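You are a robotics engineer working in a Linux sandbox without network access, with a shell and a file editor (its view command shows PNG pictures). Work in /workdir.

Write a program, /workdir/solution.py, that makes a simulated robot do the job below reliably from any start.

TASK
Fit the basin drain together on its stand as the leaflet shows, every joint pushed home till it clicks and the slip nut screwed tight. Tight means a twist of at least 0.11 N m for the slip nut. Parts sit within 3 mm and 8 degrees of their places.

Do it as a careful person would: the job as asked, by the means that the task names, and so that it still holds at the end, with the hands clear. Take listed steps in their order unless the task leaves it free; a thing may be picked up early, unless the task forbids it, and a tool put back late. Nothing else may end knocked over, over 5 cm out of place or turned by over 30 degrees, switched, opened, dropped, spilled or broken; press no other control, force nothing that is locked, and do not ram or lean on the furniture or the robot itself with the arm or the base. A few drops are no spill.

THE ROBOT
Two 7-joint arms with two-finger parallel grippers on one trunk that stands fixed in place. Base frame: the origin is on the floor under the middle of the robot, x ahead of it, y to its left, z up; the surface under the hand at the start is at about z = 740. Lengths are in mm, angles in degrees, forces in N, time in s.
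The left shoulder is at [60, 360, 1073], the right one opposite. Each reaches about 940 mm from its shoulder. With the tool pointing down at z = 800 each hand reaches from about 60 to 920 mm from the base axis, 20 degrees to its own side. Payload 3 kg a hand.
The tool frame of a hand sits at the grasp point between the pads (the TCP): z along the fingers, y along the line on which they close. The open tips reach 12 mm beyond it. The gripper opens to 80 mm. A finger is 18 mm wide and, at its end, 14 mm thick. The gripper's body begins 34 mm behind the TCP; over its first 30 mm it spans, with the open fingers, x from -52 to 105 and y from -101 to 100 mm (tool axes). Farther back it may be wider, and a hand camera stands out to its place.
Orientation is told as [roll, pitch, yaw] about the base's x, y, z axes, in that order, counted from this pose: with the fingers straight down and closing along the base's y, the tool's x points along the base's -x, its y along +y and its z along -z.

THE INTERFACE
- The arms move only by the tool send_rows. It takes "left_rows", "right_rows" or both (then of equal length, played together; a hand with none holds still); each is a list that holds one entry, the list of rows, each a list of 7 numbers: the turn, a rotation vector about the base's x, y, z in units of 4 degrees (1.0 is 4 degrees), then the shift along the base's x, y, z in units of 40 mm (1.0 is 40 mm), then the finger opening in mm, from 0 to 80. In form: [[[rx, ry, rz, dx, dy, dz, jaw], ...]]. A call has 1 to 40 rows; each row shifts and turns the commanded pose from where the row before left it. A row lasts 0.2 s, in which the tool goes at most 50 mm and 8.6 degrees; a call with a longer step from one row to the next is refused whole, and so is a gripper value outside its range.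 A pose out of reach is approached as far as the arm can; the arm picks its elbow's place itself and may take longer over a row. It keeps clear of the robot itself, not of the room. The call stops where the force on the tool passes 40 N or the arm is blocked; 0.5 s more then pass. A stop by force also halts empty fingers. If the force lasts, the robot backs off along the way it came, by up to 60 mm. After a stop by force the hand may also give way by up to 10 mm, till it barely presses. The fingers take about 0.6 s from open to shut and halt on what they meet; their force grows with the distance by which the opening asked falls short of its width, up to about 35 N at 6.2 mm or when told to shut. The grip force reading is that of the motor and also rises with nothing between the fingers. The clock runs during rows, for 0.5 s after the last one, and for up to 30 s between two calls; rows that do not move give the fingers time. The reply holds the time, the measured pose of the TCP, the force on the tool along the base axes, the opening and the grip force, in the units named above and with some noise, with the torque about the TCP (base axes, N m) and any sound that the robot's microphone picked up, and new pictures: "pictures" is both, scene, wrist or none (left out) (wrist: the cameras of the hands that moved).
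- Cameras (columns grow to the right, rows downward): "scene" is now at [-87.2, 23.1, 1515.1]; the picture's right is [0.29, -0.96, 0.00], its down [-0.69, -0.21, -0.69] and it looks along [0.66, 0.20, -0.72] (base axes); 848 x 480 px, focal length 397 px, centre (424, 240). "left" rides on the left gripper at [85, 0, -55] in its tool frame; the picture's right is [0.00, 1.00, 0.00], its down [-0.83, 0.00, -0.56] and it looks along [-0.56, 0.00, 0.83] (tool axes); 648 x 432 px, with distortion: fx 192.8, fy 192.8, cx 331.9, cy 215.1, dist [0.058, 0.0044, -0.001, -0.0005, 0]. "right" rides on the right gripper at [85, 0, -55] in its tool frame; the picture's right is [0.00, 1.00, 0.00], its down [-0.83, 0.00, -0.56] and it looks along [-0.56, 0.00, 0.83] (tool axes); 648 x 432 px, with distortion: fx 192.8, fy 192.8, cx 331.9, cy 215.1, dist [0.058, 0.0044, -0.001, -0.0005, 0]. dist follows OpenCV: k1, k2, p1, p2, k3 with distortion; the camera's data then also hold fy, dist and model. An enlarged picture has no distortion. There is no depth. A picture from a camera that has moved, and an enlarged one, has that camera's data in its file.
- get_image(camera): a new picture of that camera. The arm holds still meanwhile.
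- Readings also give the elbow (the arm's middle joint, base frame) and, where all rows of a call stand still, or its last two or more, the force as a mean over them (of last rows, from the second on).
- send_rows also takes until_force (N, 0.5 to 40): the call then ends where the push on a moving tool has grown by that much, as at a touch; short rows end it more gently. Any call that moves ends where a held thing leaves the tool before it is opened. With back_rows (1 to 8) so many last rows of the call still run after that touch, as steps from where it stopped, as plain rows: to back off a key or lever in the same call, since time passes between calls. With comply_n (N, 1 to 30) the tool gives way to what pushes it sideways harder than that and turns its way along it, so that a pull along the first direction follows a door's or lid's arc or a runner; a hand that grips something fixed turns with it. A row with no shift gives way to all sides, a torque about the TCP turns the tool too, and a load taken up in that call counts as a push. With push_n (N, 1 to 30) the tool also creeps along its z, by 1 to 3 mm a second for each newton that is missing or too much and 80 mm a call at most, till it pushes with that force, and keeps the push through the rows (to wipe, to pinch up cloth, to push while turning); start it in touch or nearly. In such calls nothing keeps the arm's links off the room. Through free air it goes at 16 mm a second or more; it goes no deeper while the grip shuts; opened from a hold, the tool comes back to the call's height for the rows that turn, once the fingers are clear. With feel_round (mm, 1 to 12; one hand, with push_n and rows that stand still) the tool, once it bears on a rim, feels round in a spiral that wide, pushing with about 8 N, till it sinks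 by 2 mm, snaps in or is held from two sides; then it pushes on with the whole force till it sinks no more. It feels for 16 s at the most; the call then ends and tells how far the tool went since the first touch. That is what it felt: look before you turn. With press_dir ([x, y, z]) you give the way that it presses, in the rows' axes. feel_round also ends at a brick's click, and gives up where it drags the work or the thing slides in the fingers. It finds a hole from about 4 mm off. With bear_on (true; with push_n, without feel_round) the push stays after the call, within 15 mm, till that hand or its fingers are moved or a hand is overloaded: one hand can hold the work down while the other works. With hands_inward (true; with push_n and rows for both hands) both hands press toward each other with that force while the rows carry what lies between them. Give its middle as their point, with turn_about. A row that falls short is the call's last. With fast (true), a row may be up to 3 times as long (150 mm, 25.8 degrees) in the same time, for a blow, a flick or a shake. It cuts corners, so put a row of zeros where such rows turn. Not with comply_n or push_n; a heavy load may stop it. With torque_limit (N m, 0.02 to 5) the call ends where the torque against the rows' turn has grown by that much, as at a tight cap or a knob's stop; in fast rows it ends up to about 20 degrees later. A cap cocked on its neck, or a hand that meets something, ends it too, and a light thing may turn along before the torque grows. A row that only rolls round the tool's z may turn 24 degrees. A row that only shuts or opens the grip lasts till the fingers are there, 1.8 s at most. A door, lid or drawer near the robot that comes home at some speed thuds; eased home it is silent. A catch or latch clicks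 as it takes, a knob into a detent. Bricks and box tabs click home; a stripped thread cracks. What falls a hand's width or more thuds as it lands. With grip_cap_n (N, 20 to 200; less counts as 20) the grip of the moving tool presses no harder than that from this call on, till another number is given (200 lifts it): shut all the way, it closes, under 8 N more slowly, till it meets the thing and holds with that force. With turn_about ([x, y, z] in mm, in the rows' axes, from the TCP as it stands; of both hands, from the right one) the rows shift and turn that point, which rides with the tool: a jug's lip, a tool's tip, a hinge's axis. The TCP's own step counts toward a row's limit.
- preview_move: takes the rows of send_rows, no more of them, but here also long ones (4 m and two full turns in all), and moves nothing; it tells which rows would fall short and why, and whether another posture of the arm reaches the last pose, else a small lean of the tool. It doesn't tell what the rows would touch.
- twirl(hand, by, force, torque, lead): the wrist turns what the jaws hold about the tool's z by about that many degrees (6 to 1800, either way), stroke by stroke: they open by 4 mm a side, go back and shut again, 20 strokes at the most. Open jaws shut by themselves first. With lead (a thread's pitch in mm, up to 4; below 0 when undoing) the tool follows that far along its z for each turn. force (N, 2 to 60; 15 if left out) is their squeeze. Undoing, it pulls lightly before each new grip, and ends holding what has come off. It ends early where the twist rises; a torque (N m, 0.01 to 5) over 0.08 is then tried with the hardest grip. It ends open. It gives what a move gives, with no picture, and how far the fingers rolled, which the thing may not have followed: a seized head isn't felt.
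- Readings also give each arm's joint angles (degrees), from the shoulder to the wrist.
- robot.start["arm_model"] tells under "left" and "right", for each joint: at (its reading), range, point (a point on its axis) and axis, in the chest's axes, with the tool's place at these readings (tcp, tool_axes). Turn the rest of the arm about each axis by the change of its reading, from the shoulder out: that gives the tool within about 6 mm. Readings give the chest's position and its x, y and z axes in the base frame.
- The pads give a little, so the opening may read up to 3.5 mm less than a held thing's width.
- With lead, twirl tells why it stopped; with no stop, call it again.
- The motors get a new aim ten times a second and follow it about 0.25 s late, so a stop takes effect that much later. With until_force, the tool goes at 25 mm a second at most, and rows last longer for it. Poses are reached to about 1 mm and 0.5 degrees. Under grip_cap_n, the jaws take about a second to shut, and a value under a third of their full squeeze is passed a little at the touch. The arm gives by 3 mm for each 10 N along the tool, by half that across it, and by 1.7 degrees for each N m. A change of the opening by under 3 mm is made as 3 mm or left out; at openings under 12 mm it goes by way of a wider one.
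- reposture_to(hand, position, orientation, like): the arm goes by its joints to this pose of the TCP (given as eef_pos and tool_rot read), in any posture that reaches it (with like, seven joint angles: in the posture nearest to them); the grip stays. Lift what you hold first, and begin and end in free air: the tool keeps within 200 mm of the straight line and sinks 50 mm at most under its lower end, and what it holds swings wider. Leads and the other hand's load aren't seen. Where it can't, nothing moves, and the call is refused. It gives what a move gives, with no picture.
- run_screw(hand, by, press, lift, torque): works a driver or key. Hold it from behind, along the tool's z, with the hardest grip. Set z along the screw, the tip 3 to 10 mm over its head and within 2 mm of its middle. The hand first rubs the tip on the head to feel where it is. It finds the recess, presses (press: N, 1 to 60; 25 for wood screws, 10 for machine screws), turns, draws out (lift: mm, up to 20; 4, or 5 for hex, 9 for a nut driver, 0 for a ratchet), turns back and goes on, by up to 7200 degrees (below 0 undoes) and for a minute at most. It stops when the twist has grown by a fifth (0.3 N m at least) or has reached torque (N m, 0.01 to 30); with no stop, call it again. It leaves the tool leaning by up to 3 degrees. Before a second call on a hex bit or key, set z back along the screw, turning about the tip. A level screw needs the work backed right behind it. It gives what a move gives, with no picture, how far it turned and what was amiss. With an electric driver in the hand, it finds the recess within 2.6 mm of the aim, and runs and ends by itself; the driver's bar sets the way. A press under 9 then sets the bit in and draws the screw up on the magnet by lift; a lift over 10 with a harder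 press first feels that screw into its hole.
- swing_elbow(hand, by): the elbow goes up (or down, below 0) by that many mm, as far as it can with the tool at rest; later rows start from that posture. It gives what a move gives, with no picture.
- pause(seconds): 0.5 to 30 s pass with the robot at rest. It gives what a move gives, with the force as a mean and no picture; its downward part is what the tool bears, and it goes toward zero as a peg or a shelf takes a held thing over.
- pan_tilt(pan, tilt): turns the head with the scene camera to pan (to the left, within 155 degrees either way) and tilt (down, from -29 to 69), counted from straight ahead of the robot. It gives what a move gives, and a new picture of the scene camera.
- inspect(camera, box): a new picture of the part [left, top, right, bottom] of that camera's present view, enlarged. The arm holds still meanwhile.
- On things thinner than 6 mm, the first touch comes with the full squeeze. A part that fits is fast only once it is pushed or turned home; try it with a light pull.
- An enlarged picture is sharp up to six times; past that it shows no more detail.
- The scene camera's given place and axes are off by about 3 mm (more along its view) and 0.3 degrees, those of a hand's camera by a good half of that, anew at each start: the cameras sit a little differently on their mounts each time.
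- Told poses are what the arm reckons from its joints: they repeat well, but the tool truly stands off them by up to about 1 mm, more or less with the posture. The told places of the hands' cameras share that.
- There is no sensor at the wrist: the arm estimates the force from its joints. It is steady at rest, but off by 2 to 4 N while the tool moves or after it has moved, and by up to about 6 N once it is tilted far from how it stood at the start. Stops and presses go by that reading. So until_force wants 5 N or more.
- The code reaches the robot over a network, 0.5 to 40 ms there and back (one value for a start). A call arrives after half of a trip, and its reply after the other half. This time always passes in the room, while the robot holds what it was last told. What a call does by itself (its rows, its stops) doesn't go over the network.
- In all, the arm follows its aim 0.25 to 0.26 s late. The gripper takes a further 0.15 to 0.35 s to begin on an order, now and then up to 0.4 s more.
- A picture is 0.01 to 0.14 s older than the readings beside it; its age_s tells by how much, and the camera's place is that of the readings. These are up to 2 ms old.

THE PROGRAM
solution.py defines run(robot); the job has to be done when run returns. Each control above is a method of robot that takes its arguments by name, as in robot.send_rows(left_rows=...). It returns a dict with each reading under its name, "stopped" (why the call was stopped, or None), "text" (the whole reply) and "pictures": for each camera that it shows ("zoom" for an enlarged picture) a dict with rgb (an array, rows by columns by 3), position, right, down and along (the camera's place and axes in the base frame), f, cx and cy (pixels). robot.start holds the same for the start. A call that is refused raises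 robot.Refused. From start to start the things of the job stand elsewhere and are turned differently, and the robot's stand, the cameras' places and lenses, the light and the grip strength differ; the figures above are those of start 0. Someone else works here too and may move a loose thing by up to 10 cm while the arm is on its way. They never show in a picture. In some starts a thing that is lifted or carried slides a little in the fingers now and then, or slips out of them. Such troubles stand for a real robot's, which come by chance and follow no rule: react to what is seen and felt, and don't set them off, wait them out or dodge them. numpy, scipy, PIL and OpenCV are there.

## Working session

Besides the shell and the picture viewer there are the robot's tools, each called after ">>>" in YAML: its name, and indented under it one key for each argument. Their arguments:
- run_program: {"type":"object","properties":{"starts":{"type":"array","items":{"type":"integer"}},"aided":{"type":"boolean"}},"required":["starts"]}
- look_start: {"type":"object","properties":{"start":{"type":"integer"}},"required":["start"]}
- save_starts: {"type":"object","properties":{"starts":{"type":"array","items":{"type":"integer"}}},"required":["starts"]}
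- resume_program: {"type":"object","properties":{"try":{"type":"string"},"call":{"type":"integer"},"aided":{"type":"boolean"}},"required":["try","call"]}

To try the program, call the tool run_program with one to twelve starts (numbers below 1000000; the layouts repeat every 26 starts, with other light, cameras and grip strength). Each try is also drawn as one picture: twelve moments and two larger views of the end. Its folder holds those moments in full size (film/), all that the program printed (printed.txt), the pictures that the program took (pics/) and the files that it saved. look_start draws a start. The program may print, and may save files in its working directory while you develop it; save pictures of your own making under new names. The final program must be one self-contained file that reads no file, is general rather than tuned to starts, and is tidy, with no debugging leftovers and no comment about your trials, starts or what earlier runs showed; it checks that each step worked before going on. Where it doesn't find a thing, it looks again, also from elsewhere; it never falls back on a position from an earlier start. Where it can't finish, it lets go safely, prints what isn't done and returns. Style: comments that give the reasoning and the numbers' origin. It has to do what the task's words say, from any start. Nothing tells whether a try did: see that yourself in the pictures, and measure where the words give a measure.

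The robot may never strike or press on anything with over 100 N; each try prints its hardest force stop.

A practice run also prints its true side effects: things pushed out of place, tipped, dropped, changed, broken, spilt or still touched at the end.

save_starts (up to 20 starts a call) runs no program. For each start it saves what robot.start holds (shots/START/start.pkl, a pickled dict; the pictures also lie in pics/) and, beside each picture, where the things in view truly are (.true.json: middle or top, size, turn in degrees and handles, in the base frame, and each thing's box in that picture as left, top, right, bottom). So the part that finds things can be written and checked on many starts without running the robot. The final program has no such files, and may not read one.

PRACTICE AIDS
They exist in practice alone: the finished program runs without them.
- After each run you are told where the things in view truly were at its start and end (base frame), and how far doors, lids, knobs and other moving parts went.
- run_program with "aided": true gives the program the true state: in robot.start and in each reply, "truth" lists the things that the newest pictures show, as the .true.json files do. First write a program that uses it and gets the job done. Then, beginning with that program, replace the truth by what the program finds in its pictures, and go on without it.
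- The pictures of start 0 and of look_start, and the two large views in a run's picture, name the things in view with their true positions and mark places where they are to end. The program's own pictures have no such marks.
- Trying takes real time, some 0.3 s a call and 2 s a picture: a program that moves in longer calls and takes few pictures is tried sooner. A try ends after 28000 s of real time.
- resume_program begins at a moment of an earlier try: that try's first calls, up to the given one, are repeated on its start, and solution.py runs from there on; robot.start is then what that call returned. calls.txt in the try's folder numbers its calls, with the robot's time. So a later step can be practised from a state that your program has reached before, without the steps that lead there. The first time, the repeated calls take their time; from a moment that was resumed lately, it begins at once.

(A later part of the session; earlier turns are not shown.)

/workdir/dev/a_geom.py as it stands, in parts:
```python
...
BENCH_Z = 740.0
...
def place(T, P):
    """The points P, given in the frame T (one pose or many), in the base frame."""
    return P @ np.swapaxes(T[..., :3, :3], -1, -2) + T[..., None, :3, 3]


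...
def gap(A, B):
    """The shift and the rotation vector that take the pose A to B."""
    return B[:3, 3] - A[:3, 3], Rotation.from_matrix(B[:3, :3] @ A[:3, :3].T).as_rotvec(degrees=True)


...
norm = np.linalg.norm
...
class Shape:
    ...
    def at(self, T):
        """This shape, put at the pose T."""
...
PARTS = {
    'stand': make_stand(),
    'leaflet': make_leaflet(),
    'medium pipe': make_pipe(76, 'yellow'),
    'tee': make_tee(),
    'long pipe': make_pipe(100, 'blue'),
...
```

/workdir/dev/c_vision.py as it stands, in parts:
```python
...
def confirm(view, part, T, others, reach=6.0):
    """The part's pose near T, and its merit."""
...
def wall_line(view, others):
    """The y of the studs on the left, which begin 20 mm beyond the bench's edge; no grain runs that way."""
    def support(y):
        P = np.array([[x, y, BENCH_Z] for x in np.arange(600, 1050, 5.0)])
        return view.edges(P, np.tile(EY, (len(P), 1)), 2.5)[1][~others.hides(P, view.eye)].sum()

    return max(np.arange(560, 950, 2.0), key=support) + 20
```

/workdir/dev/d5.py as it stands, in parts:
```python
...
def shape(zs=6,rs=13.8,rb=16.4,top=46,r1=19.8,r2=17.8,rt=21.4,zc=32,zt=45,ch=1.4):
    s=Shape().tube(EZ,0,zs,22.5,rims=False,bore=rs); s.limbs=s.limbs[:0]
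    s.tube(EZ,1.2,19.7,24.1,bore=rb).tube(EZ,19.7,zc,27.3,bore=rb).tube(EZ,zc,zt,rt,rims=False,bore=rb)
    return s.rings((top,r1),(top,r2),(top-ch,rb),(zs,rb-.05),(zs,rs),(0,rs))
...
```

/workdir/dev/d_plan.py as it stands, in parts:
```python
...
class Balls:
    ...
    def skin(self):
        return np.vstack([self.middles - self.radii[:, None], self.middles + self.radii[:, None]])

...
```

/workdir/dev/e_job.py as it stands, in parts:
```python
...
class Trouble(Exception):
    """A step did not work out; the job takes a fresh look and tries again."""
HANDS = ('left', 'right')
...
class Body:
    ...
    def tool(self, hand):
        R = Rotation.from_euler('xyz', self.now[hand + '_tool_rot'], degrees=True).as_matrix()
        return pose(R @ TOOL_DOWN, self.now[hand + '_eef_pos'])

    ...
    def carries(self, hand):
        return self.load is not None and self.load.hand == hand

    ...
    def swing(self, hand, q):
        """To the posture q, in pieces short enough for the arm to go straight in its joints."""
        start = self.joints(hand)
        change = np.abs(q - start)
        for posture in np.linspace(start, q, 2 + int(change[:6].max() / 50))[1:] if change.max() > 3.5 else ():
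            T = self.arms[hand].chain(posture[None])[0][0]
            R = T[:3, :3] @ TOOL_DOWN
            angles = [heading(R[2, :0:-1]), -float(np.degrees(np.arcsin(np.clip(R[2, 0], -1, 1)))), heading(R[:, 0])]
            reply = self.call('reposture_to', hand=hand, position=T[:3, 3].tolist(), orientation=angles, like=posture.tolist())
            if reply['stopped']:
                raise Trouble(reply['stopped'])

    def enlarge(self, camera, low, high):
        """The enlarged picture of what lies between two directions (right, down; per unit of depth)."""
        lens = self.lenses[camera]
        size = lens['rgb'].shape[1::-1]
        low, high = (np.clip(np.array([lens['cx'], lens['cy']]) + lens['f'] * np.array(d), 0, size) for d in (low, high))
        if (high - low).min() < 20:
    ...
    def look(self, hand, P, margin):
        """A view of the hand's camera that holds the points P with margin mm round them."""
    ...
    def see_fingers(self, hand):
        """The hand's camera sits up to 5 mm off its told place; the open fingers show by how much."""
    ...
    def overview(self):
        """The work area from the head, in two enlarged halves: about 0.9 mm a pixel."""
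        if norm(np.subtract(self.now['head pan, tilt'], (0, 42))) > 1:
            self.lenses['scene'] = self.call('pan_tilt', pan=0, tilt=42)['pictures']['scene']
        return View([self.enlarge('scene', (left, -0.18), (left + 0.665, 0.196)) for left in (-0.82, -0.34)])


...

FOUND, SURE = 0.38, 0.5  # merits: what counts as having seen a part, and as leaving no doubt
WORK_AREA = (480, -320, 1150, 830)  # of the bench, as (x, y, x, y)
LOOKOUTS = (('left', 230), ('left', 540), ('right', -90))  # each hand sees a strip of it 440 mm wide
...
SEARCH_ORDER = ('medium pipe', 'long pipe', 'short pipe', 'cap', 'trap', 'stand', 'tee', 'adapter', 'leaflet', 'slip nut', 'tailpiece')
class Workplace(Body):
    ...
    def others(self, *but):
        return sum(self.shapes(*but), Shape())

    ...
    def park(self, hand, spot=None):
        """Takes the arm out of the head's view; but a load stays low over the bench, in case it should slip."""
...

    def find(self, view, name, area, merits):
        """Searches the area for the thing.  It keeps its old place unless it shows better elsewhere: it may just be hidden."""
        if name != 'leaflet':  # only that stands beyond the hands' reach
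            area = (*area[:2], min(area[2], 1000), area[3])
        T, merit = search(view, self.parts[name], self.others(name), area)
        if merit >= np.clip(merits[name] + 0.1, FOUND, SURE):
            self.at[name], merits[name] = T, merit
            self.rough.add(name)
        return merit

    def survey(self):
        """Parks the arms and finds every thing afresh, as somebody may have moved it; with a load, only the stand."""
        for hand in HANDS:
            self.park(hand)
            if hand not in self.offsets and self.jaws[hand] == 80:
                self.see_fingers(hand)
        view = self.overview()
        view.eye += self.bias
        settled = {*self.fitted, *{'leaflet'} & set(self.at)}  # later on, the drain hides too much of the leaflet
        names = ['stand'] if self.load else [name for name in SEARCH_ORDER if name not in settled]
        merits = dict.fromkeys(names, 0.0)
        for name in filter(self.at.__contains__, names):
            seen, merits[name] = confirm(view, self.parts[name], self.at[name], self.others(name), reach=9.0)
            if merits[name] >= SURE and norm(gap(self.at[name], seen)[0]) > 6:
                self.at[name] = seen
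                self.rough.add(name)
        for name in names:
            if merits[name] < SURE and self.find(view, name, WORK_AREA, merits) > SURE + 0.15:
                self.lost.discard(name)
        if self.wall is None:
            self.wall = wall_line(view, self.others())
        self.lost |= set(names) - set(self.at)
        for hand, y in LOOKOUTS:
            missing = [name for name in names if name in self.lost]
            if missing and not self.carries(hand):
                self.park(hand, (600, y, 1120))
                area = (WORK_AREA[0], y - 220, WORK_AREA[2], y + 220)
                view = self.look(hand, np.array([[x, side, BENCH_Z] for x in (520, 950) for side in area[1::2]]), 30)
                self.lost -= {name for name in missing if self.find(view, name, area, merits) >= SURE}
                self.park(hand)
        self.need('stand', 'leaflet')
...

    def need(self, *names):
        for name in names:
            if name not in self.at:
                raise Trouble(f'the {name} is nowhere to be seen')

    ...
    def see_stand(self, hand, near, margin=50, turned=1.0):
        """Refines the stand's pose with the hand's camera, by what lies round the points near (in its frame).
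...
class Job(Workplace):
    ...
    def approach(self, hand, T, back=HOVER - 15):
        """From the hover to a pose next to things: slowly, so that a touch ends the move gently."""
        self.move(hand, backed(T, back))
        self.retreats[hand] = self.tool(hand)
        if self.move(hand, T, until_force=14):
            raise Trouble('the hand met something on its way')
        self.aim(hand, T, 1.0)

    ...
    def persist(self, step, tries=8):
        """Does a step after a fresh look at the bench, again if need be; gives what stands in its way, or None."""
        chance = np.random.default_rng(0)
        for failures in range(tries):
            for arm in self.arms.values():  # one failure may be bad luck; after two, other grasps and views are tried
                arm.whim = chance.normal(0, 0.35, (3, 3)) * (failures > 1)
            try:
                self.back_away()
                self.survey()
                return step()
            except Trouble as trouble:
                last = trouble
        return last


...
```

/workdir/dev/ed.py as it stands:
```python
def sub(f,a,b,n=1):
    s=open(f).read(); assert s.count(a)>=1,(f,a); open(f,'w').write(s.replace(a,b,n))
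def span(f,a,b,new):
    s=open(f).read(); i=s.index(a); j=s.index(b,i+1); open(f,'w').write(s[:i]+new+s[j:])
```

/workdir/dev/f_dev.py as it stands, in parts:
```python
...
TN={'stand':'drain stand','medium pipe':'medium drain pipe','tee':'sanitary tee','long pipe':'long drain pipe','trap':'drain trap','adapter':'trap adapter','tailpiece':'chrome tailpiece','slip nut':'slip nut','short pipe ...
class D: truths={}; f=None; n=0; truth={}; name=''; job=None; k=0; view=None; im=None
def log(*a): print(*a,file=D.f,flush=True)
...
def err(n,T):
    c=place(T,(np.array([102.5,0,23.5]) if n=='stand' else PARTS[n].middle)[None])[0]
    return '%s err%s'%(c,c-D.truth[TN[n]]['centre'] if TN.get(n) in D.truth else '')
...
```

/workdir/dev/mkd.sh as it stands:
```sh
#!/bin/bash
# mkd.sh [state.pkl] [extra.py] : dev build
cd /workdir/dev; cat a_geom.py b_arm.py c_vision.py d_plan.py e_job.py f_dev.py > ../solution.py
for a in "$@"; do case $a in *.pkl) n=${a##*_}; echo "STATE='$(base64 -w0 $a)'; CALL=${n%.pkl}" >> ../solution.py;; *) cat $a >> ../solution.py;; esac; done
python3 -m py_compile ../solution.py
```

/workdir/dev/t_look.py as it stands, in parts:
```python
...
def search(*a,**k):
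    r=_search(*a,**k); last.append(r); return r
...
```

```bash
cd /workdir/dev; cat > e1.py <<'E'
from ed import *
sub('e_job.py',"""        for posture in np.linspace(start, q, 2 + int(change[:6].max() / 50))[1:] if change.max() > 3.5 else ():
""","""        pieces = 1 + int(max(change[:6].max() / 50, change[6] / 120))
        for posture in np.linspace(start, q, pieces + 1)[1:] if change.max() > 3.5 else ():
""")
sub('e_job.py',"""            if reply['stopped']:
                raise Trouble(reply['stopped'])
""","""            if reply['stopped']:
                self.bumped(hand)

    def bumped(self, hand):
        \"\"\"Something is there that the cameras missed: for the rest of the step, that slant of the tool is shunned.\"\"\"
        self.arms[hand].whim += self.tool(hand)[:3, :3]
        raise Trouble(f'the {hand} arm met something on its way')
""")
sub('e_job.py',"""            raise Trouble('the hand met something on its way')
""","""            self.bumped(hand)
""")
sub('e_job.py',"""                arm.whim = chance.normal(0, 0.35, (3, 3)) * (failures > 1)
""","""                arm.whim = arm.whim * (failures > 0) + chance.normal(0, 0.35, (3, 3)) * (failures > 1)
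""")
sub('e_job.py',"""FOUND, SURE = 0.38, 0.5  # merits: what counts as having seen a part, and as leaving no doubt
""","""# Merits: what counts as a glimpse of a part; as sure, for a part where it was or from near by; and as plain from afar.
# The leaflet's print and the wood's grain can pass for a part up to about 0.45.
FOUND, SURE, PLAIN = 0.38, 0.5, 0.65
""")
span('e_job.py',"    def find(self, view","    def need(self",'''    def find(self, view, name, area, merits):
        """Searches the area for the thing; tells whether it shows better there than at its old place, where it may just be hidden."""
        if name != 'leaflet':  # only that stands beyond the hands' reach
            area = (*area[:2], min(area[2], 1000), area[3])
        T, merit = search(view, self.parts[name], self.others(name), area)
        if merit < np.clip(merits[name] + 0.1, FOUND, SURE):
            return False
        self.at[name], merits[name] = T, merit
        return True

    def survey(self):
        """Parks the arms and finds every thing afresh, as somebody may have moved it; with a load, only the stand."""
        for hand in HANDS:
            self.park(hand)
            if hand not in self.offsets and self.jaws[hand] == 80:
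                self.see_fingers(hand)
        view = self.overview()
        view.eye += self.bias
        settled = {*self.fitted, *{'leaflet'} & set(self.at)}  # later on, the drain hides too much of the leaflet
        names = ['stand'] if self.load else [name for name in SEARCH_ORDER if name not in settled]
        merits = dict.fromkeys(names, 0.0)
        for name in filter(self.at.__contains__, names):
            seen, merits[name] = confirm(view, self.parts[name], self.at[name], self.others(name), reach=9.0)
            if merits[name] >= SURE and norm(gap(self.at[name], seen)[0]) > 6:
                self.at[name] = seen
                self.rough.add(name)
        for name in names:
            if merits[name] < SURE:
                if self.find(view, name, WORK_AREA, merits):
                    self.rough.add(name)
                (self.lost.add if merits[name] < PLAIN else self.lost.discard)(name)
        if self.wall is None:
            self.wall = wall_line(view, self.others())
        if self.front is None and 'stand' in self.at:
            with contextlib.suppress(Trouble):  # this shows the head's error before a hand comes near to anything
                self.see_stand('left', PARTS['stand'].shape.skin())
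        self.look_out(merits)
        self.need('stand', 'leaflet')
        self.front = self.front or self.others().skin()[:, 0].min()

    def look_out(self, merits):
        """The hands' cameras seek what the head is not sure of, beginning where it is thought to be."""
        hunches = [self.at[name][1, 3] for name in self.lost & set(self.at)]
        for hand, y in sorted(LOOKOUTS, key=lambda spot: min((abs(spot[1] - hunch) for hunch in hunches), default=0)):
            missing = [name for name in merits if name in self.lost]
            if missing and not self.carries(hand):
                self.park(hand, (600, y, 1120))
                area = (WORK_AREA[0], y - 220, WORK_AREA[2], y + 220)
                view = self.look(hand, np.array([[x, side, BENCH_Z] for x in (520, 950) for side in area[1::2]]), 30)
                for name in missing:
                    if self.find(view, name, area, merits):
                        self.rough.discard(name)
                        self.lost -= {name} if merits[name] >= SURE else set()
                self.park(hand)

''')
E
cat ed.py; python3 e1.py; grep -n "def need" -B3 -A4 e_job.py
cat > x.py <<'E'
def _run(robot):
    job=Job(robot); log('=====','x'); job.survey(); log('lost',job.lost,{n:err(n,job.at[n]) for n in ('tailpiece',)})
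    out=[]
    for hand,y in LOOKOUTS:
        job.park(hand,(600,y,1120)); area=(WORK_AREA[0],y-220,1000,y+220)
        view=job.look(hand,np.array([[x,side,BENCH_Z] for x in (520,950) for side in area[1::2]]),30)
        for n in ('tailpiece','slip nut'):
            T,m=search(view,PARTS[n],job.others(n),area)
            out.append('%s%.2f%s'%(n[0],m,'' if T is None else '*' if norm(place(T,PARTS[n].middle[None])[0]-D.truth[TN[n]]['centre'])<12 else ''))
        job.park(hand)
    log('OUT',' '.join(out))
E
./mkd.sh x.py
```

```text
def sub(f,a,b,n=1):
    s=open(f).read(); assert s.count(a)>=1,(f,a); open(f,'w').write(s.replace(a,b,n))
def span(f,a,b,new):
    s=open(f).read(); i=s.index(a); j=s.index(b,i+1); open(f,'w').write(s[:i]+new+s[j:])
292-                        self.lost -= {name} if merits[name] >= SURE else set()
293-                self.park(hand)
294-
295:    def need(self, *names):
296-        for name in names:
297-            if name not in self.at:
298-                raise Trouble(f'the {name} is nowhere to be seen')
299-
```

>>> run_program:
  starts: [144,132,140,117,121,128,130,142]
  aided: true

```text
start 144: the program ran to its end; ended at 51 s after 23 calls; force stops 0; side effects: none; picture: runs/037_start144/film.png
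truly, at the start (base frame, mm): drain stand middle [805.0, 220.0, 763.0], turned -103.0 degrees; chrome tailpiece middle [696.0, 508.0, 795.0], turned 91.0 degrees; medium drain pipe middle [595.0, 420.0, 764.0], turned 117.0 degrees; sanitary tee middle [806.0, 543.0, 768.0], turned -76.0 degrees; long drain pipe middle [621.0, 8.0, 790.0], turned -99.0 degrees; drain trap middle [781.0, -105.0, 769.0], turned -180.0 degrees; trap adapter middle [647.0, 213.0, 763.0], turned -99.0 degrees; slip nut middle [651.0, 327.0, 748.0], turned 114.0 degrees; short drain pipe middle [652.0, 102.0, 764.0], turned 163.0 degrees; test cap middle [661.0, 617.0, 750.0], turned 166.0 degrees
truly, at the end (base frame, mm): drain stand middle [805.0, 220.0, 763.0], turned -103.0 degrees; chrome tailpiece middle [696.0, 508.0, 795.0], turned 91.0 degrees; medium drain pipe middle [595.0, 420.0, 764.0], turned 117.0 degrees; sanitary tee middle [806.0, 543.0, 768.0], turned -76.0 degrees; long drain pipe middle [621.0, 8.0, 790.0], turned -99.0 degrees; drain trap middle [781.0, -105.0, 769.0], turned -180.0 degrees; trap adapter middle [647.0, 213.0, 763.0], turned -99.0 degrees; slip nut middle [651.0, 327.0, 748.0], turned 114.0 degrees; short drain pipe middle [652.0, 102.0, 764.0], turned 163.0 degrees; test cap middle [661.0, 617.0, 750.0], turned 166.0 degrees

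start 132: the program ran to its end; ended at 50 s after 21 calls; force stops 0; side effects: none; picture: runs/037_start132/film.png
truly, at the start (base frame, mm): drain stand middle [751.0, 185.0, 763.0], turned -87.0 degrees; chrome tailpiece middle [582.0, 522.0, 795.0], turned -103.0 degrees; medium drain pipe middle [551.0, 190.0, 764.0], turned -167.0 degrees; sanitary tee middle [700.0, 478.0, 768.0], turned 165.0 degrees; long drain pipe middle [597.0, 23.0, 764.0], turned 22.0 degrees; drain trap middle [746.0, -133.0, 769.0], turned -178.0 degrees; trap adapter middle [612.0, 296.0, 763.0], turned 156.0 degrees; slip nut middle [590.0, 386.0, 748.0], turned -119.0 degrees; short drain pipe middle [606.0, -108.0, 764.0], turned 163.0 degrees; test cap middle [604.0, 630.0, 750.0], turned -135.0 degrees; lead plug middle [617.0, -480.0, 746.0], turned -90.0 degrees; lead plug middle [695.0, -480.0, 746.0], turned -90.0 degrees; lead plug middle [656.0, -530.0, 746.0], turned -90.0 degrees; lead plug middle [578.0, -529.0, 746.0], turned -90.0 degrees
truly, at the end (base frame, mm): drain stand middle [751.0, 185.0, 763.0], turned -87.0 degrees; chrome tailpiece middle [582.0, 522.0, 795.0], turned -103.0 degrees; medium drain pipe middle [551.0, 190.0, 764.0], turned -167.0 degrees; sanitary tee middle [700.0, 478.0, 768.0], turned 165.0 degrees; long drain pipe middle [597.0, 23.0, 764.0], turned 22.0 degrees; drain trap middle [746.0, -133.0, 769.0], turned -178.0 degrees; trap adapter middle [612.0, 296.0, 763.0], turned 156.0 degrees; slip nut middle [590.0, 386.0, 748.0], turned -119.0 degrees; short drain pipe middle [606.0, -108.0, 764.0], turned 163.0 degrees; test cap middle [604.0, 630.0, 750.0], turned -135.0 degrees

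start 140: the program ran to its end; ended at 41 s after 20 calls; force stops 0; side effects: none; picture: runs/037_start140/film.png
truly, at the start (base frame, mm): drain stand middle [769.0, 233.0, 763.0], turned -97.0 degrees; chrome tailpiece middle [769.0, 464.0, 795.0], turned -137.0 degrees; medium drain pipe middle [548.0, 551.0, 764.0], turned 56.0 degrees; sanitary tee middle [665.0, 503.0, 768.0], turned 2.0 degrees; long drain pipe middle [622.0, 15.0, 764.0], turned -20.0 degrees; drain trap middle [791.0, -82.0, 769.0], turned 160.0 degrees; trap adapter middle [571.0, 256.0, 763.0], turned 142.0 degrees; slip nut middle [855.0, 532.0, 748.0], turned 113.0 degrees; short drain pipe middle [593.0, 162.0, 764.0], turned 166.0 degrees; test cap middle [624.0, 650.0, 750.0], turned 28.0 degrees
truly, at the end (base frame, mm): drain stand middle [769.0, 233.0, 763.0], turned -97.0 degrees; chrome tailpiece middle [769.0, 464.0, 795.0], turned -137.0 degrees; medium drain pipe middle [548.0, 551.0, 764.0], turned 56.0 degrees; sanitary tee middle [665.0, 503.0, 768.0], turned 2.0 degrees; long drain pipe middle [622.0, 15.0, 764.0], turned -20.0 degrees; drain trap middle [791.0, -82.0, 769.0], turned 160.0 degrees; trap adapter middle [571.0, 256.0, 763.0], turned 142.0 degrees; slip nut middle [855.0, 532.0, 748.0], turned 113.0 degrees; short drain pipe middle [593.0, 162.0, 764.0], turned 166.0 degrees; test cap middle [624.0, 650.0, 750.0], turned 28.0 degrees; lead plug middle [617.0, -430.0, 746.0], turned -90.0 degrees; lead plug middle [578.0, -479.0, 746.0], turned -90.0 degrees

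start 117: the program ran to its end; ended at 46 s after 21 calls; force stops 0; side effects: none; picture: runs/037_start117/film.png
truly, at the start (base frame, mm): drain stand middle [754.0, 205.0, 763.0], turned -91.0 degrees; chrome tailpiece middle [600.0, 522.0, 795.0], turned 16.0 degrees; medium drain pipe middle [614.0, 335.0, 764.0], turned 141.0 degrees; sanitary tee middle [789.0, 451.0, 795.0], turned 8.0 degrees; long drain pipe middle [621.0, 19.0, 764.0], turned 134.0 degrees; drain trap middle [766.0, -92.0, 769.0], turned -165.0 degrees; trap adapter middle [603.0, 227.0, 763.0], turned -168.0 degrees; slip nut middle [777.0, 624.0, 748.0], turned 72.0 degrees; short drain pipe middle [541.0, 63.0, 764.0], turned 9.0 degrees; test cap middle [602.0, 428.0, 750.0], turned -177.0 degrees
truly, at the end (base frame, mm): drain stand middle [754.0, 205.0, 763.0], turned -91.0 degrees; chrome tailpiece middle [600.0, 522.0, 795.0], turned 16.0 degrees; medium drain pipe middle [614.0, 335.0, 764.0], turned 141.0 degrees; sanitary tee middle [789.0, 451.0, 795.0], turned 8.0 degrees; long drain pipe middle [621.0, 19.0, 764.0], turned 134.0 degrees; drain trap middle [766.0, -92.0, 769.0], turned -165.0 degrees; trap adapter middle [603.0, 227.0, 763.0], turned -168.0 degrees; slip nut middle [777.0, 624.0, 748.0], turned 72.0 degrees; short drain pipe middle [541.0, 63.0, 764.0], turned 9.0 degrees; test cap middle [602.0, 428.0, 750.0], turned -177.0 degrees

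start 121: the program ran to its end; ended at 45 s after 20 calls; force stops 0; side effects: none; picture: runs/037_start121/film.png
truly, at the start (base frame, mm): drain stand middle [774.0, 184.0, 763.0], turned -72.0 degrees; chrome tailpiece middle [843.0, 485.0, 795.0], turned 1.0 degrees; medium drain pipe middle [602.0, 330.0, 778.0], turned -108.0 degrees; sanitary tee middle [712.0, 468.0, 768.0], turned -152.0 degrees; long drain pipe middle [579.0, -39.0, 764.0], turned -50.0 degrees; drain trap middle [766.0, -113.0, 769.0], turned 161.0 degrees; trap adapter middle [590.0, 221.0, 763.0], turned -37.0 degrees; slip nut middle [593.0, 446.0, 748.0], turned 145.0 degrees; short drain pipe middle [600.0, 101.0, 764.0], turned 122.0 degrees; test cap middle [751.0, 635.0, 750.0], turned -45.0 degrees
truly, at the end (base frame, mm): drain stand middle [774.0, 184.0, 763.0], turned -72.0 degrees; chrome tailpiece middle [843.0, 485.0, 795.0], turned 1.0 degrees; medium drain pipe middle [602.0, 330.0, 778.0], turned -108.0 degrees; sanitary tee middle [712.0, 468.0, 768.0], turned -152.0 degrees; long drain pipe middle [579.0, -39.0, 764.0], turned -50.0 degrees; drain trap middle [766.0, -113.0, 769.0], turned 161.0 degrees; trap adapter middle [590.0, 221.0, 763.0], turned -37.0 degrees; slip nut middle [593.0, 446.0, 748.0], turned 145.0 degrees; short drain pipe middle [600.0, 101.0, 764.0], turned 122.0 degrees; test cap middle [751.0, 635.0, 750.0], turned -45.0 degrees

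start 128: the program ran to its end; ended at 50 s after 23 calls; force stops 0; side effects: none; picture: runs/037_start128/film.png
truly, at the start (base frame, mm): drain stand middle [772.0, 178.0, 763.0], turned -90.0 degrees; chrome tailpiece middle [573.0, 449.0, 795.0], turned -27.0 degrees; medium drain pipe middle [635.0, 367.0, 764.0], turned 161.0 degrees; sanitary tee middle [855.0, 453.0, 768.0], turned 58.0 degrees; long drain pipe middle [576.0, -17.0, 764.0], turned -111.0 degrees; drain trap middle [743.0, -100.0, 769.0], turned 169.0 degrees; trap adapter middle [651.0, 259.0, 763.0], turned -137.0 degrees; slip nut middle [643.0, 527.0, 748.0], turned 10.0 degrees; short drain pipe middle [585.0, 117.0, 764.0], turned 153.0 degrees; test cap middle [905.0, 579.0, 750.0], turned 95.0 degrees; lead plug middle [617.0, -479.0, 746.0], turned -90.0 degrees
truly, at the end (base frame, mm): drain stand middle [772.0, 178.0, 763.0], turned -90.0 degrees; chrome tailpiece middle [573.0, 449.0, 795.0], turned -27.0 degrees; medium drain pipe middle [635.0, 367.0, 764.0], turned 161.0 degrees; sanitary tee middle [855.0, 453.0, 768.0], turned 58.0 degrees; long drain pipe middle [576.0, -17.0, 764.0], turned -111.0 degrees; drain trap middle [743.0, -100.0, 769.0], turned 169.0 degrees; trap adapter middle [651.0, 259.0, 763.0], turned -137.0 degrees; slip nut middle [643.0, 527.0, 748.0], turned 10.0 degrees; short drain pipe middle [585.0, 117.0, 764.0], turned 153.0 degrees; test cap middle [905.0, 579.0, 750.0], turned 95.0 degrees

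start 130: the program ran to its end; ended at 48 s after 20 calls; force stops 0; side effects: none; picture: runs/037_start130/film.png
truly, at the start (base frame, mm): drain stand middle [722.0, 189.0, 763.0], turned -89.0 degrees; chrome tailpiece middle [613.0, 569.0, 795.0], turned 152.0 degrees; medium drain pipe middle [693.0, 446.0, 764.0], turned 127.0 degrees; sanitary tee middle [831.0, 504.0, 768.0], turned -106.0 degrees; long drain pipe middle [575.0, -45.0, 764.0], turned 169.0 degrees; drain trap middle [719.0, -99.0, 769.0], turned 179.0 degrees; trap adapter middle [595.0, 286.0, 763.0], turned 104.0 degrees; slip nut middle [600.0, 382.0, 748.0], turned 31.0 degrees; short drain pipe middle [591.0, 70.0, 764.0], turned 52.0 degrees; test cap middle [586.0, 498.0, 750.0], turned -79.0 degrees
truly, at the end (base frame, mm): drain stand middle [722.0, 189.0, 763.0], turned -89.0 degrees; chrome tailpiece middle [613.0, 569.0, 795.0], turned 152.0 degrees; medium drain pipe middle [693.0, 446.0, 764.0], turned 127.0 degrees; sanitary tee middle [831.0, 504.0, 768.0], turned -106.0 degrees; long drain pipe middle [575.0, -45.0, 764.0], turned 169.0 degrees; drain trap middle [719.0, -99.0, 769.0], turned 179.0 degrees; trap adapter middle [595.0, 286.0, 763.0], turned 104.0 degrees; slip nut middle [600.0, 382.0, 748.0], turned 31.0 degrees; short drain pipe middle [591.0, 70.0, 764.0], turned 52.0 degrees; test cap middle [586.0, 498.0, 750.0], turned -79.0 degrees

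start 142: the program ran to its end; ended at 41 s after 20 calls; force stops 0; side effects: none; picture: runs/037_start142/film.png
truly, at the start (base frame, mm): drain stand middle [791.0, 182.0, 763.0], turned -92.0 degrees; chrome tailpiece middle [726.0, 545.0, 795.0], turned 174.0 degrees; medium drain pipe middle [667.0, 262.0, 764.0], turned 64.0 degrees; sanitary tee middle [812.0, 450.0, 768.0], turned 85.0 degrees; long drain pipe middle [665.0, -114.0, 764.0], turned -72.0 degrees; drain trap middle [837.0, -118.0, 769.0], turned -157.0 degrees; trap adapter middle [650.0, 3.0, 763.0], turned 123.0 degrees; slip nut middle [676.0, 430.0, 748.0], turned -129.0 degrees; short drain pipe middle [640.0, 159.0, 764.0], turned 109.0 degrees; test cap middle [634.0, 550.0, 750.0], turned 31.0 degrees; lead plug middle [667.0, -479.0, 746.0], turned -90.0 degrees; lead plug middle [745.0, -479.0, 746.0], turned -90.0 degrees; lead plug middle [628.0, -529.0, 746.0], turned -90.0 degrees
truly, at the end (base frame, mm): drain stand middle [791.0, 182.0, 763.0], turned -92.0 degrees; chrome tailpiece middle [726.0, 545.0, 795.0], turned 174.0 degrees; medium drain pipe middle [667.0, 262.0, 764.0], turned 64.0 degrees; sanitary tee middle [812.0, 450.0, 768.0], turned 85.0 degrees; long drain pipe middle [665.0, -114.0, 764.0], turned -72.0 degrees; drain trap middle [837.0, -118.0, 769.0], turned -157.0 degrees; trap adapter middle [650.0, 3.0, 763.0], turned 123.0 degrees; slip nut middle [676.0, 430.0, 748.0], turned -129.0 degrees; short drain pipe middle [640.0, 159.0, 764.0], turned 109.0 degrees; test cap middle [634.0, 550.0, 750.0], turned 31.0 degrees
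```

```bash
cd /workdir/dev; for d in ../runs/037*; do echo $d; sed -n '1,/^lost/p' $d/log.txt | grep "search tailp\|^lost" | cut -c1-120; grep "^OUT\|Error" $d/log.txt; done
```

```text
../runs/037_start117
search tailpiece v008 m0.51 [601.9 529.4 795. ] err[ 1.9  7.4 -0. ] 2.5s
search tailpiece v011 m0.59 [598.2 521.9 795. ] err[-1.8 -0.1 -0. ] 0.9s
lost set() {'tailpiece': '[598.2 521.9 795. ] err[-1.8 -0.1 -0. ]'}
OUT t0.26 s0.42 t0.60* s0.82* t0.31 s0.58
../runs/037_start121
search tailpiece v007 m0.60 [836.9 477.6 794.9] err[-6.1 -7.4 -0.1] 2.2s
search tailpiece v010 m0.57 [840.8 485.1 795. ] err[-2.2  0.1 -0. ] 1.0s
lost set() {'tailpiece': '[840.8 485.1 795. ] err[-2.2  0.1 -0. ]'}
OUT t0.45 s0.83* t0.56* s0.81* t0.34 s0.54
../runs/037_start128
search tailpiece v007 m0.54 [567.8 456.7 795. ] err[-5.2  7.7 -0. ] 2.2s
search tailpiece v010 m0.53 [973.2 -10.2 756. ] err[ 400.2 -459.2  -39. ] 1.3s
lost set() {'tailpiece': '[973.2 -10.2 756. ] err[ 400.2 -459.2  -39. ]'}
OUT t0.57* s0.29 t0.54* s0.78* t0.56 s0.30
../runs/037_start130
search tailpiece v007 m0.55 [611.2 564.6 794.9] err[-1.8 -4.4 -0.1] 2.4s
search tailpiece v010 m0.72 [612.4 568.3 795. ] err[-0.6 -0.7 -0. ] 1.0s
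lost set() {'tailpiece': '[612.4 568.3 795. ] err[-0.6 -0.7 -0. ]'}
OUT t0.00 s0.81* t0.73* s0.80* t0.32 s0.38
../runs/037_start132
search tailpiece v008 m0.59 [588.1 526.4 795. ] err[ 6.1  4.4 -0. ] 2.3s
search tailpiece v011 m0.52 [581.6 522.3 795. ] err[-0.4  0.3 -0. ] 1.1s
lost set() {'tailpiece': '[581.6 522.3 795. ] err[-0.4  0.3 -0. ]'}
OUT t0.52 s0.78* t0.51* s0.77* t0.38 s0.58
../runs/037_start140
search tailpiece v007 m0.52 [759.1 461.  794.9] err[-9.9 -3.  -0.1] 2.3s
search tailpiece v010 m0.55 [766.6 465.5 794.9] err[-2.4  1.5 -0.1] 1.1s
lost set() {'tailpiece': '[766.6 465.5 794.9] err[-2.4  1.5 -0.1]'}
OUT t0.31 s0.52 t0.55* s0.78* t0.49 s0.58
../runs/037_start142
search tailpiece v007 m0.53 [715.7 543.7 795. ] err[-10.3  -1.3  -0. ] 2.3s
search tailpiece v010 m0.53 [724.8 545.4 794.9] err[-1.2  0.4 -0.1] 1.1s
lost set() {'tailpiece': '[724.8 545.4 794.9] err[-1.2  0.4 -0.1]'}
OUT t0.34 s0.80* t0.55* s0.77* t0.44 s0.00
../runs/037_start144
search tailpiece v007 m0.42 [960.9 344.8 756.5] err[ 264.9 -163.2  -38.5] 2.3s
search tailpiece v010 m0.20 [627.1 214.4 795. ] err[ -68.9 -293.6    0. ] 1.4s
search tailpiece v013 m0.53 [696.7 506.8 795. ] err[ 0.7 -1.2 -0. ] 1.0s
lost set() {'tailpiece': '[696.7 506.8 795. ] err[ 0.7 -1.2 -0. ]'}
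OUT t0.40 s0.81* t0.52* s0.78* t0.40 s0.46
```

```bash
cd /workdir/dev; ls ../runs/037_start128/*.jpg ../runs/037_start144/*.jpg | tr '\n' ' '; cat mont.py; sed -n 315,344p a_geom.py; sed -n 236,266p a_geom.py
```

```text
../runs/037_start128/v007.jpg ../runs/037_start128/v008.jpg ../runs/037_start128/v010.jpg ../runs/037_start128/v013.jpg ../runs/037_start128/v016.jpg ../runs/037_start128/v019.jpg ../runs/037_start128/v022.jpg ../runs/037_start144/v007.jpg ../runs/037_start144/v008.jpg ../runs/037_start144/v010.jpg ../runs/037_start144/v013.jpg ../runs/037_start144/v016.jpg ../runs/037_start144/v019.jpg ../runs/037_start144/v022.jpg import sys
from PIL import Image, ImageDraw
# mont.py out cols cellw files...
out,cols,cw=sys.argv[1],int(sys.argv[2]),int(sys.argv[3]); fs=sys.argv[4:]
ims=[Image.open(f).convert('RGB') for f in fs]
ims=[i.resize((cw,int(i.height*cw/i.width)),Image.LANCZOS) for i in ims]
ch=max(i.height for i in ims)
W=Image.new('RGB',(cols*cw,ch*((len(ims)+cols-1)//cols)))
for k,i in enumerate(ims):
    ImageDraw.Draw(i).text((3,3),'/'.join(fs[k].split('/')[-1:]),fill=(0,255,255))
    W.paste(i,((k%cols)*cw,(k//cols)*ch))
W.save(out)
def make_adapter():
    """From the bottom up: the ledge on which the tailpiece stops, the spigot, the collar and the thread."""
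    shape = Shape().tube(EZ, 0, 6.4, 22.5, rims=False, bore=14.2).rings((0, 14.2), (6.4, 14.2), (6.4, 16.35))
    shape.limbs = shape.limbs[:0]
    shape.tube(EZ, 1.2, 19.7, 24.1, bore=16.4).tube(EZ, 19.7, 31.2, 27.3, bore=16.4)
    shape.tube(EZ, 31.2, 45.5, 21.8, rims=False, bore=16.4).rings((46, 19.8), (46, 17.8), (44.2, 16.35))
    return Part(shape, 'black', [(z * EZ, EZ, 54.6) for z in (29.5, 31.5)] + [(z * EZ, EZ, 42.8) for z in (43.5, 45.5)], ANY_WAY)


def make_cap():
    """It has a seam below its chamfered top."""
    shape = Shape().tube(EZ, 0, 19.5, 27.6).ring(0 * EZ, EZ, 24.3).ring(16.3 * EZ, EZ, 27.6).ring(20.2 * EZ, EZ, 26.8)
    return Part(shape, 'orange', [(z * EZ, EZ, 55.2) for z in (6, 14)], ANY_WAY)


PARTS = {
    'stand': make_stand(),
    'leaflet': make_leaflet(),
    'medium pipe': make_pipe(76, 'yellow'),
    'tee': make_tee(),
    'long pipe': make_pipe(100, 'blue'),
    'trap': make_trap(),
    'adapter': make_adapter(),
    'tailpiece': Part(Shape().tube(EZ, -55, 55, 16.0, bore=13.7).rings((-55, 13.7), (55, 13.7)), 'chrome',
                      [(z * EZ, EZ, 32.0) for z in (-40, -25, 25, 40)], [UPRIGHT, ON_SIDE], reversible=True),
    'slip nut': Part(Shape().tube(EZ, 0, 15.8, 26.7).ring(15.8 * EZ, EZ, 16.7).ring(0 * EZ, EZ, 21.7), 'white',
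                     [(z * EZ, EZ, 54.0) for z in (2.3, 13.5)], ANY_WAY),
    'short pipe': make_pipe(58, 'green'),
    'cap': make_cap(),
}
        self.middle = (self.skin.min(0) + self.skin.max(0)) / 2
        self.size = float(norm(shape.skin() - self.middle, axis=1).max())
        self.rests = []
        for rest in rests:  # on the bench, with its middle over the origin
            low = min(place(rest, h)[:, 2].min() for h in shape.hulls(48))
            x, y, _ = rest[:3, :3] @ self.middle
            self.rests.append(shift([-x, -y, BENCH_Z - low]) @ rest)

    def nearest(self, T, near):
        """Of the poses in which the part looks as at T, the one that is turned least from near."""
        if not self.is_round:
            return T
        was, now = near[:3, 2], T[:3, 2] * (-1 if self.reversible and T[:3, 2] @ near[:3, 2] < 0 else 1)
        axis = unit(np.cross(was, now) + 1e-9 * near[:3, 0])
        return pose(turn(axis, between(was, now))[:3, :3] @ near[:3, :3], T[:3, 3])

    def lies(self, step):
        """Its rests, each turned about the vertical in steps of that many degrees as far as that makes a difference."""
        out = []
        for rest in self.rests:
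            span = step if self.is_round and abs(rest[2, 2]) > 0.9 else 180 if self.reversible else 360
            out.append(np.array([turn(EZ, a) @ rest for a in np.linspace(0, span, round(span / step), endpoint=False)]))
        return out


UPRIGHT, UPSIDE_DOWN, ON_SIDE, ON_OTHER_SIDE = np.eye(4), turn(EX, 180), turn(EX, 90), turn(EX, -90)
ANY_WAY = [UPRIGHT, UPSIDE_DOWN, ON_SIDE]


def make_pipe(length, colour):
    h = length / 2
```

```bash
cd /workdir/runs/037_start128; grep "^search" log.txt | cut -c1-100 | tail -12; python3 ../../dev/mont.py /tmp/a.png 2 800 $(ls v0*.jpg | tail -3) ../037_start144/v013.jpg
```

```text
search leaflet v007 m0.98 [994.  158.6 793.8] err 1.3s
search slip nut v007 m0.54 [985.6 -43.7 786.7] err[ 342.6 -570.7   38.7] 0.7s
search tailpiece v007 m0.54 [567.8 456.7 795. ] err[-5.2  7.7 -0. ] 2.2s
search slip nut v010 m0.31 [969.3  28.9 766.7] err[ 326.3 -498.1   18.7] 0.4s
search tailpiece v010 m0.53 [973.2 -10.2 756. ] err[ 400.2 -459.2  -39. ] 1.3s
search slip nut v013 m0.79 [642.2 528.1 747.9] err[-0.8  1.1 -0.1] 0.2s
search tailpiece v016 m0.57 [573.3 449.3 795. ] err[ 0.3  0.3 -0. ] 1.4s
search slip nut v016 m0.29 [971.1  73.2 766.7] err[ 328.1 -453.8   18.7] 0.3s
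search tailpiece v019 m0.54 [571.6 449.2 795. ] err[-1.4  0.2 -0. ] 1.1s
search slip nut v019 m0.78 [642.  528.  747.9] err[-1.   1.  -0.1] 0.2s
search tailpiece v022 m0.56 [972.9 -10.1 756. ] err[ 399.9 -459.1  -39. ] 1.3s
search slip nut v022 m0.30 [971.4  70.5 766.7] err[ 328.4 -456.5   18.7] 0.3s
```

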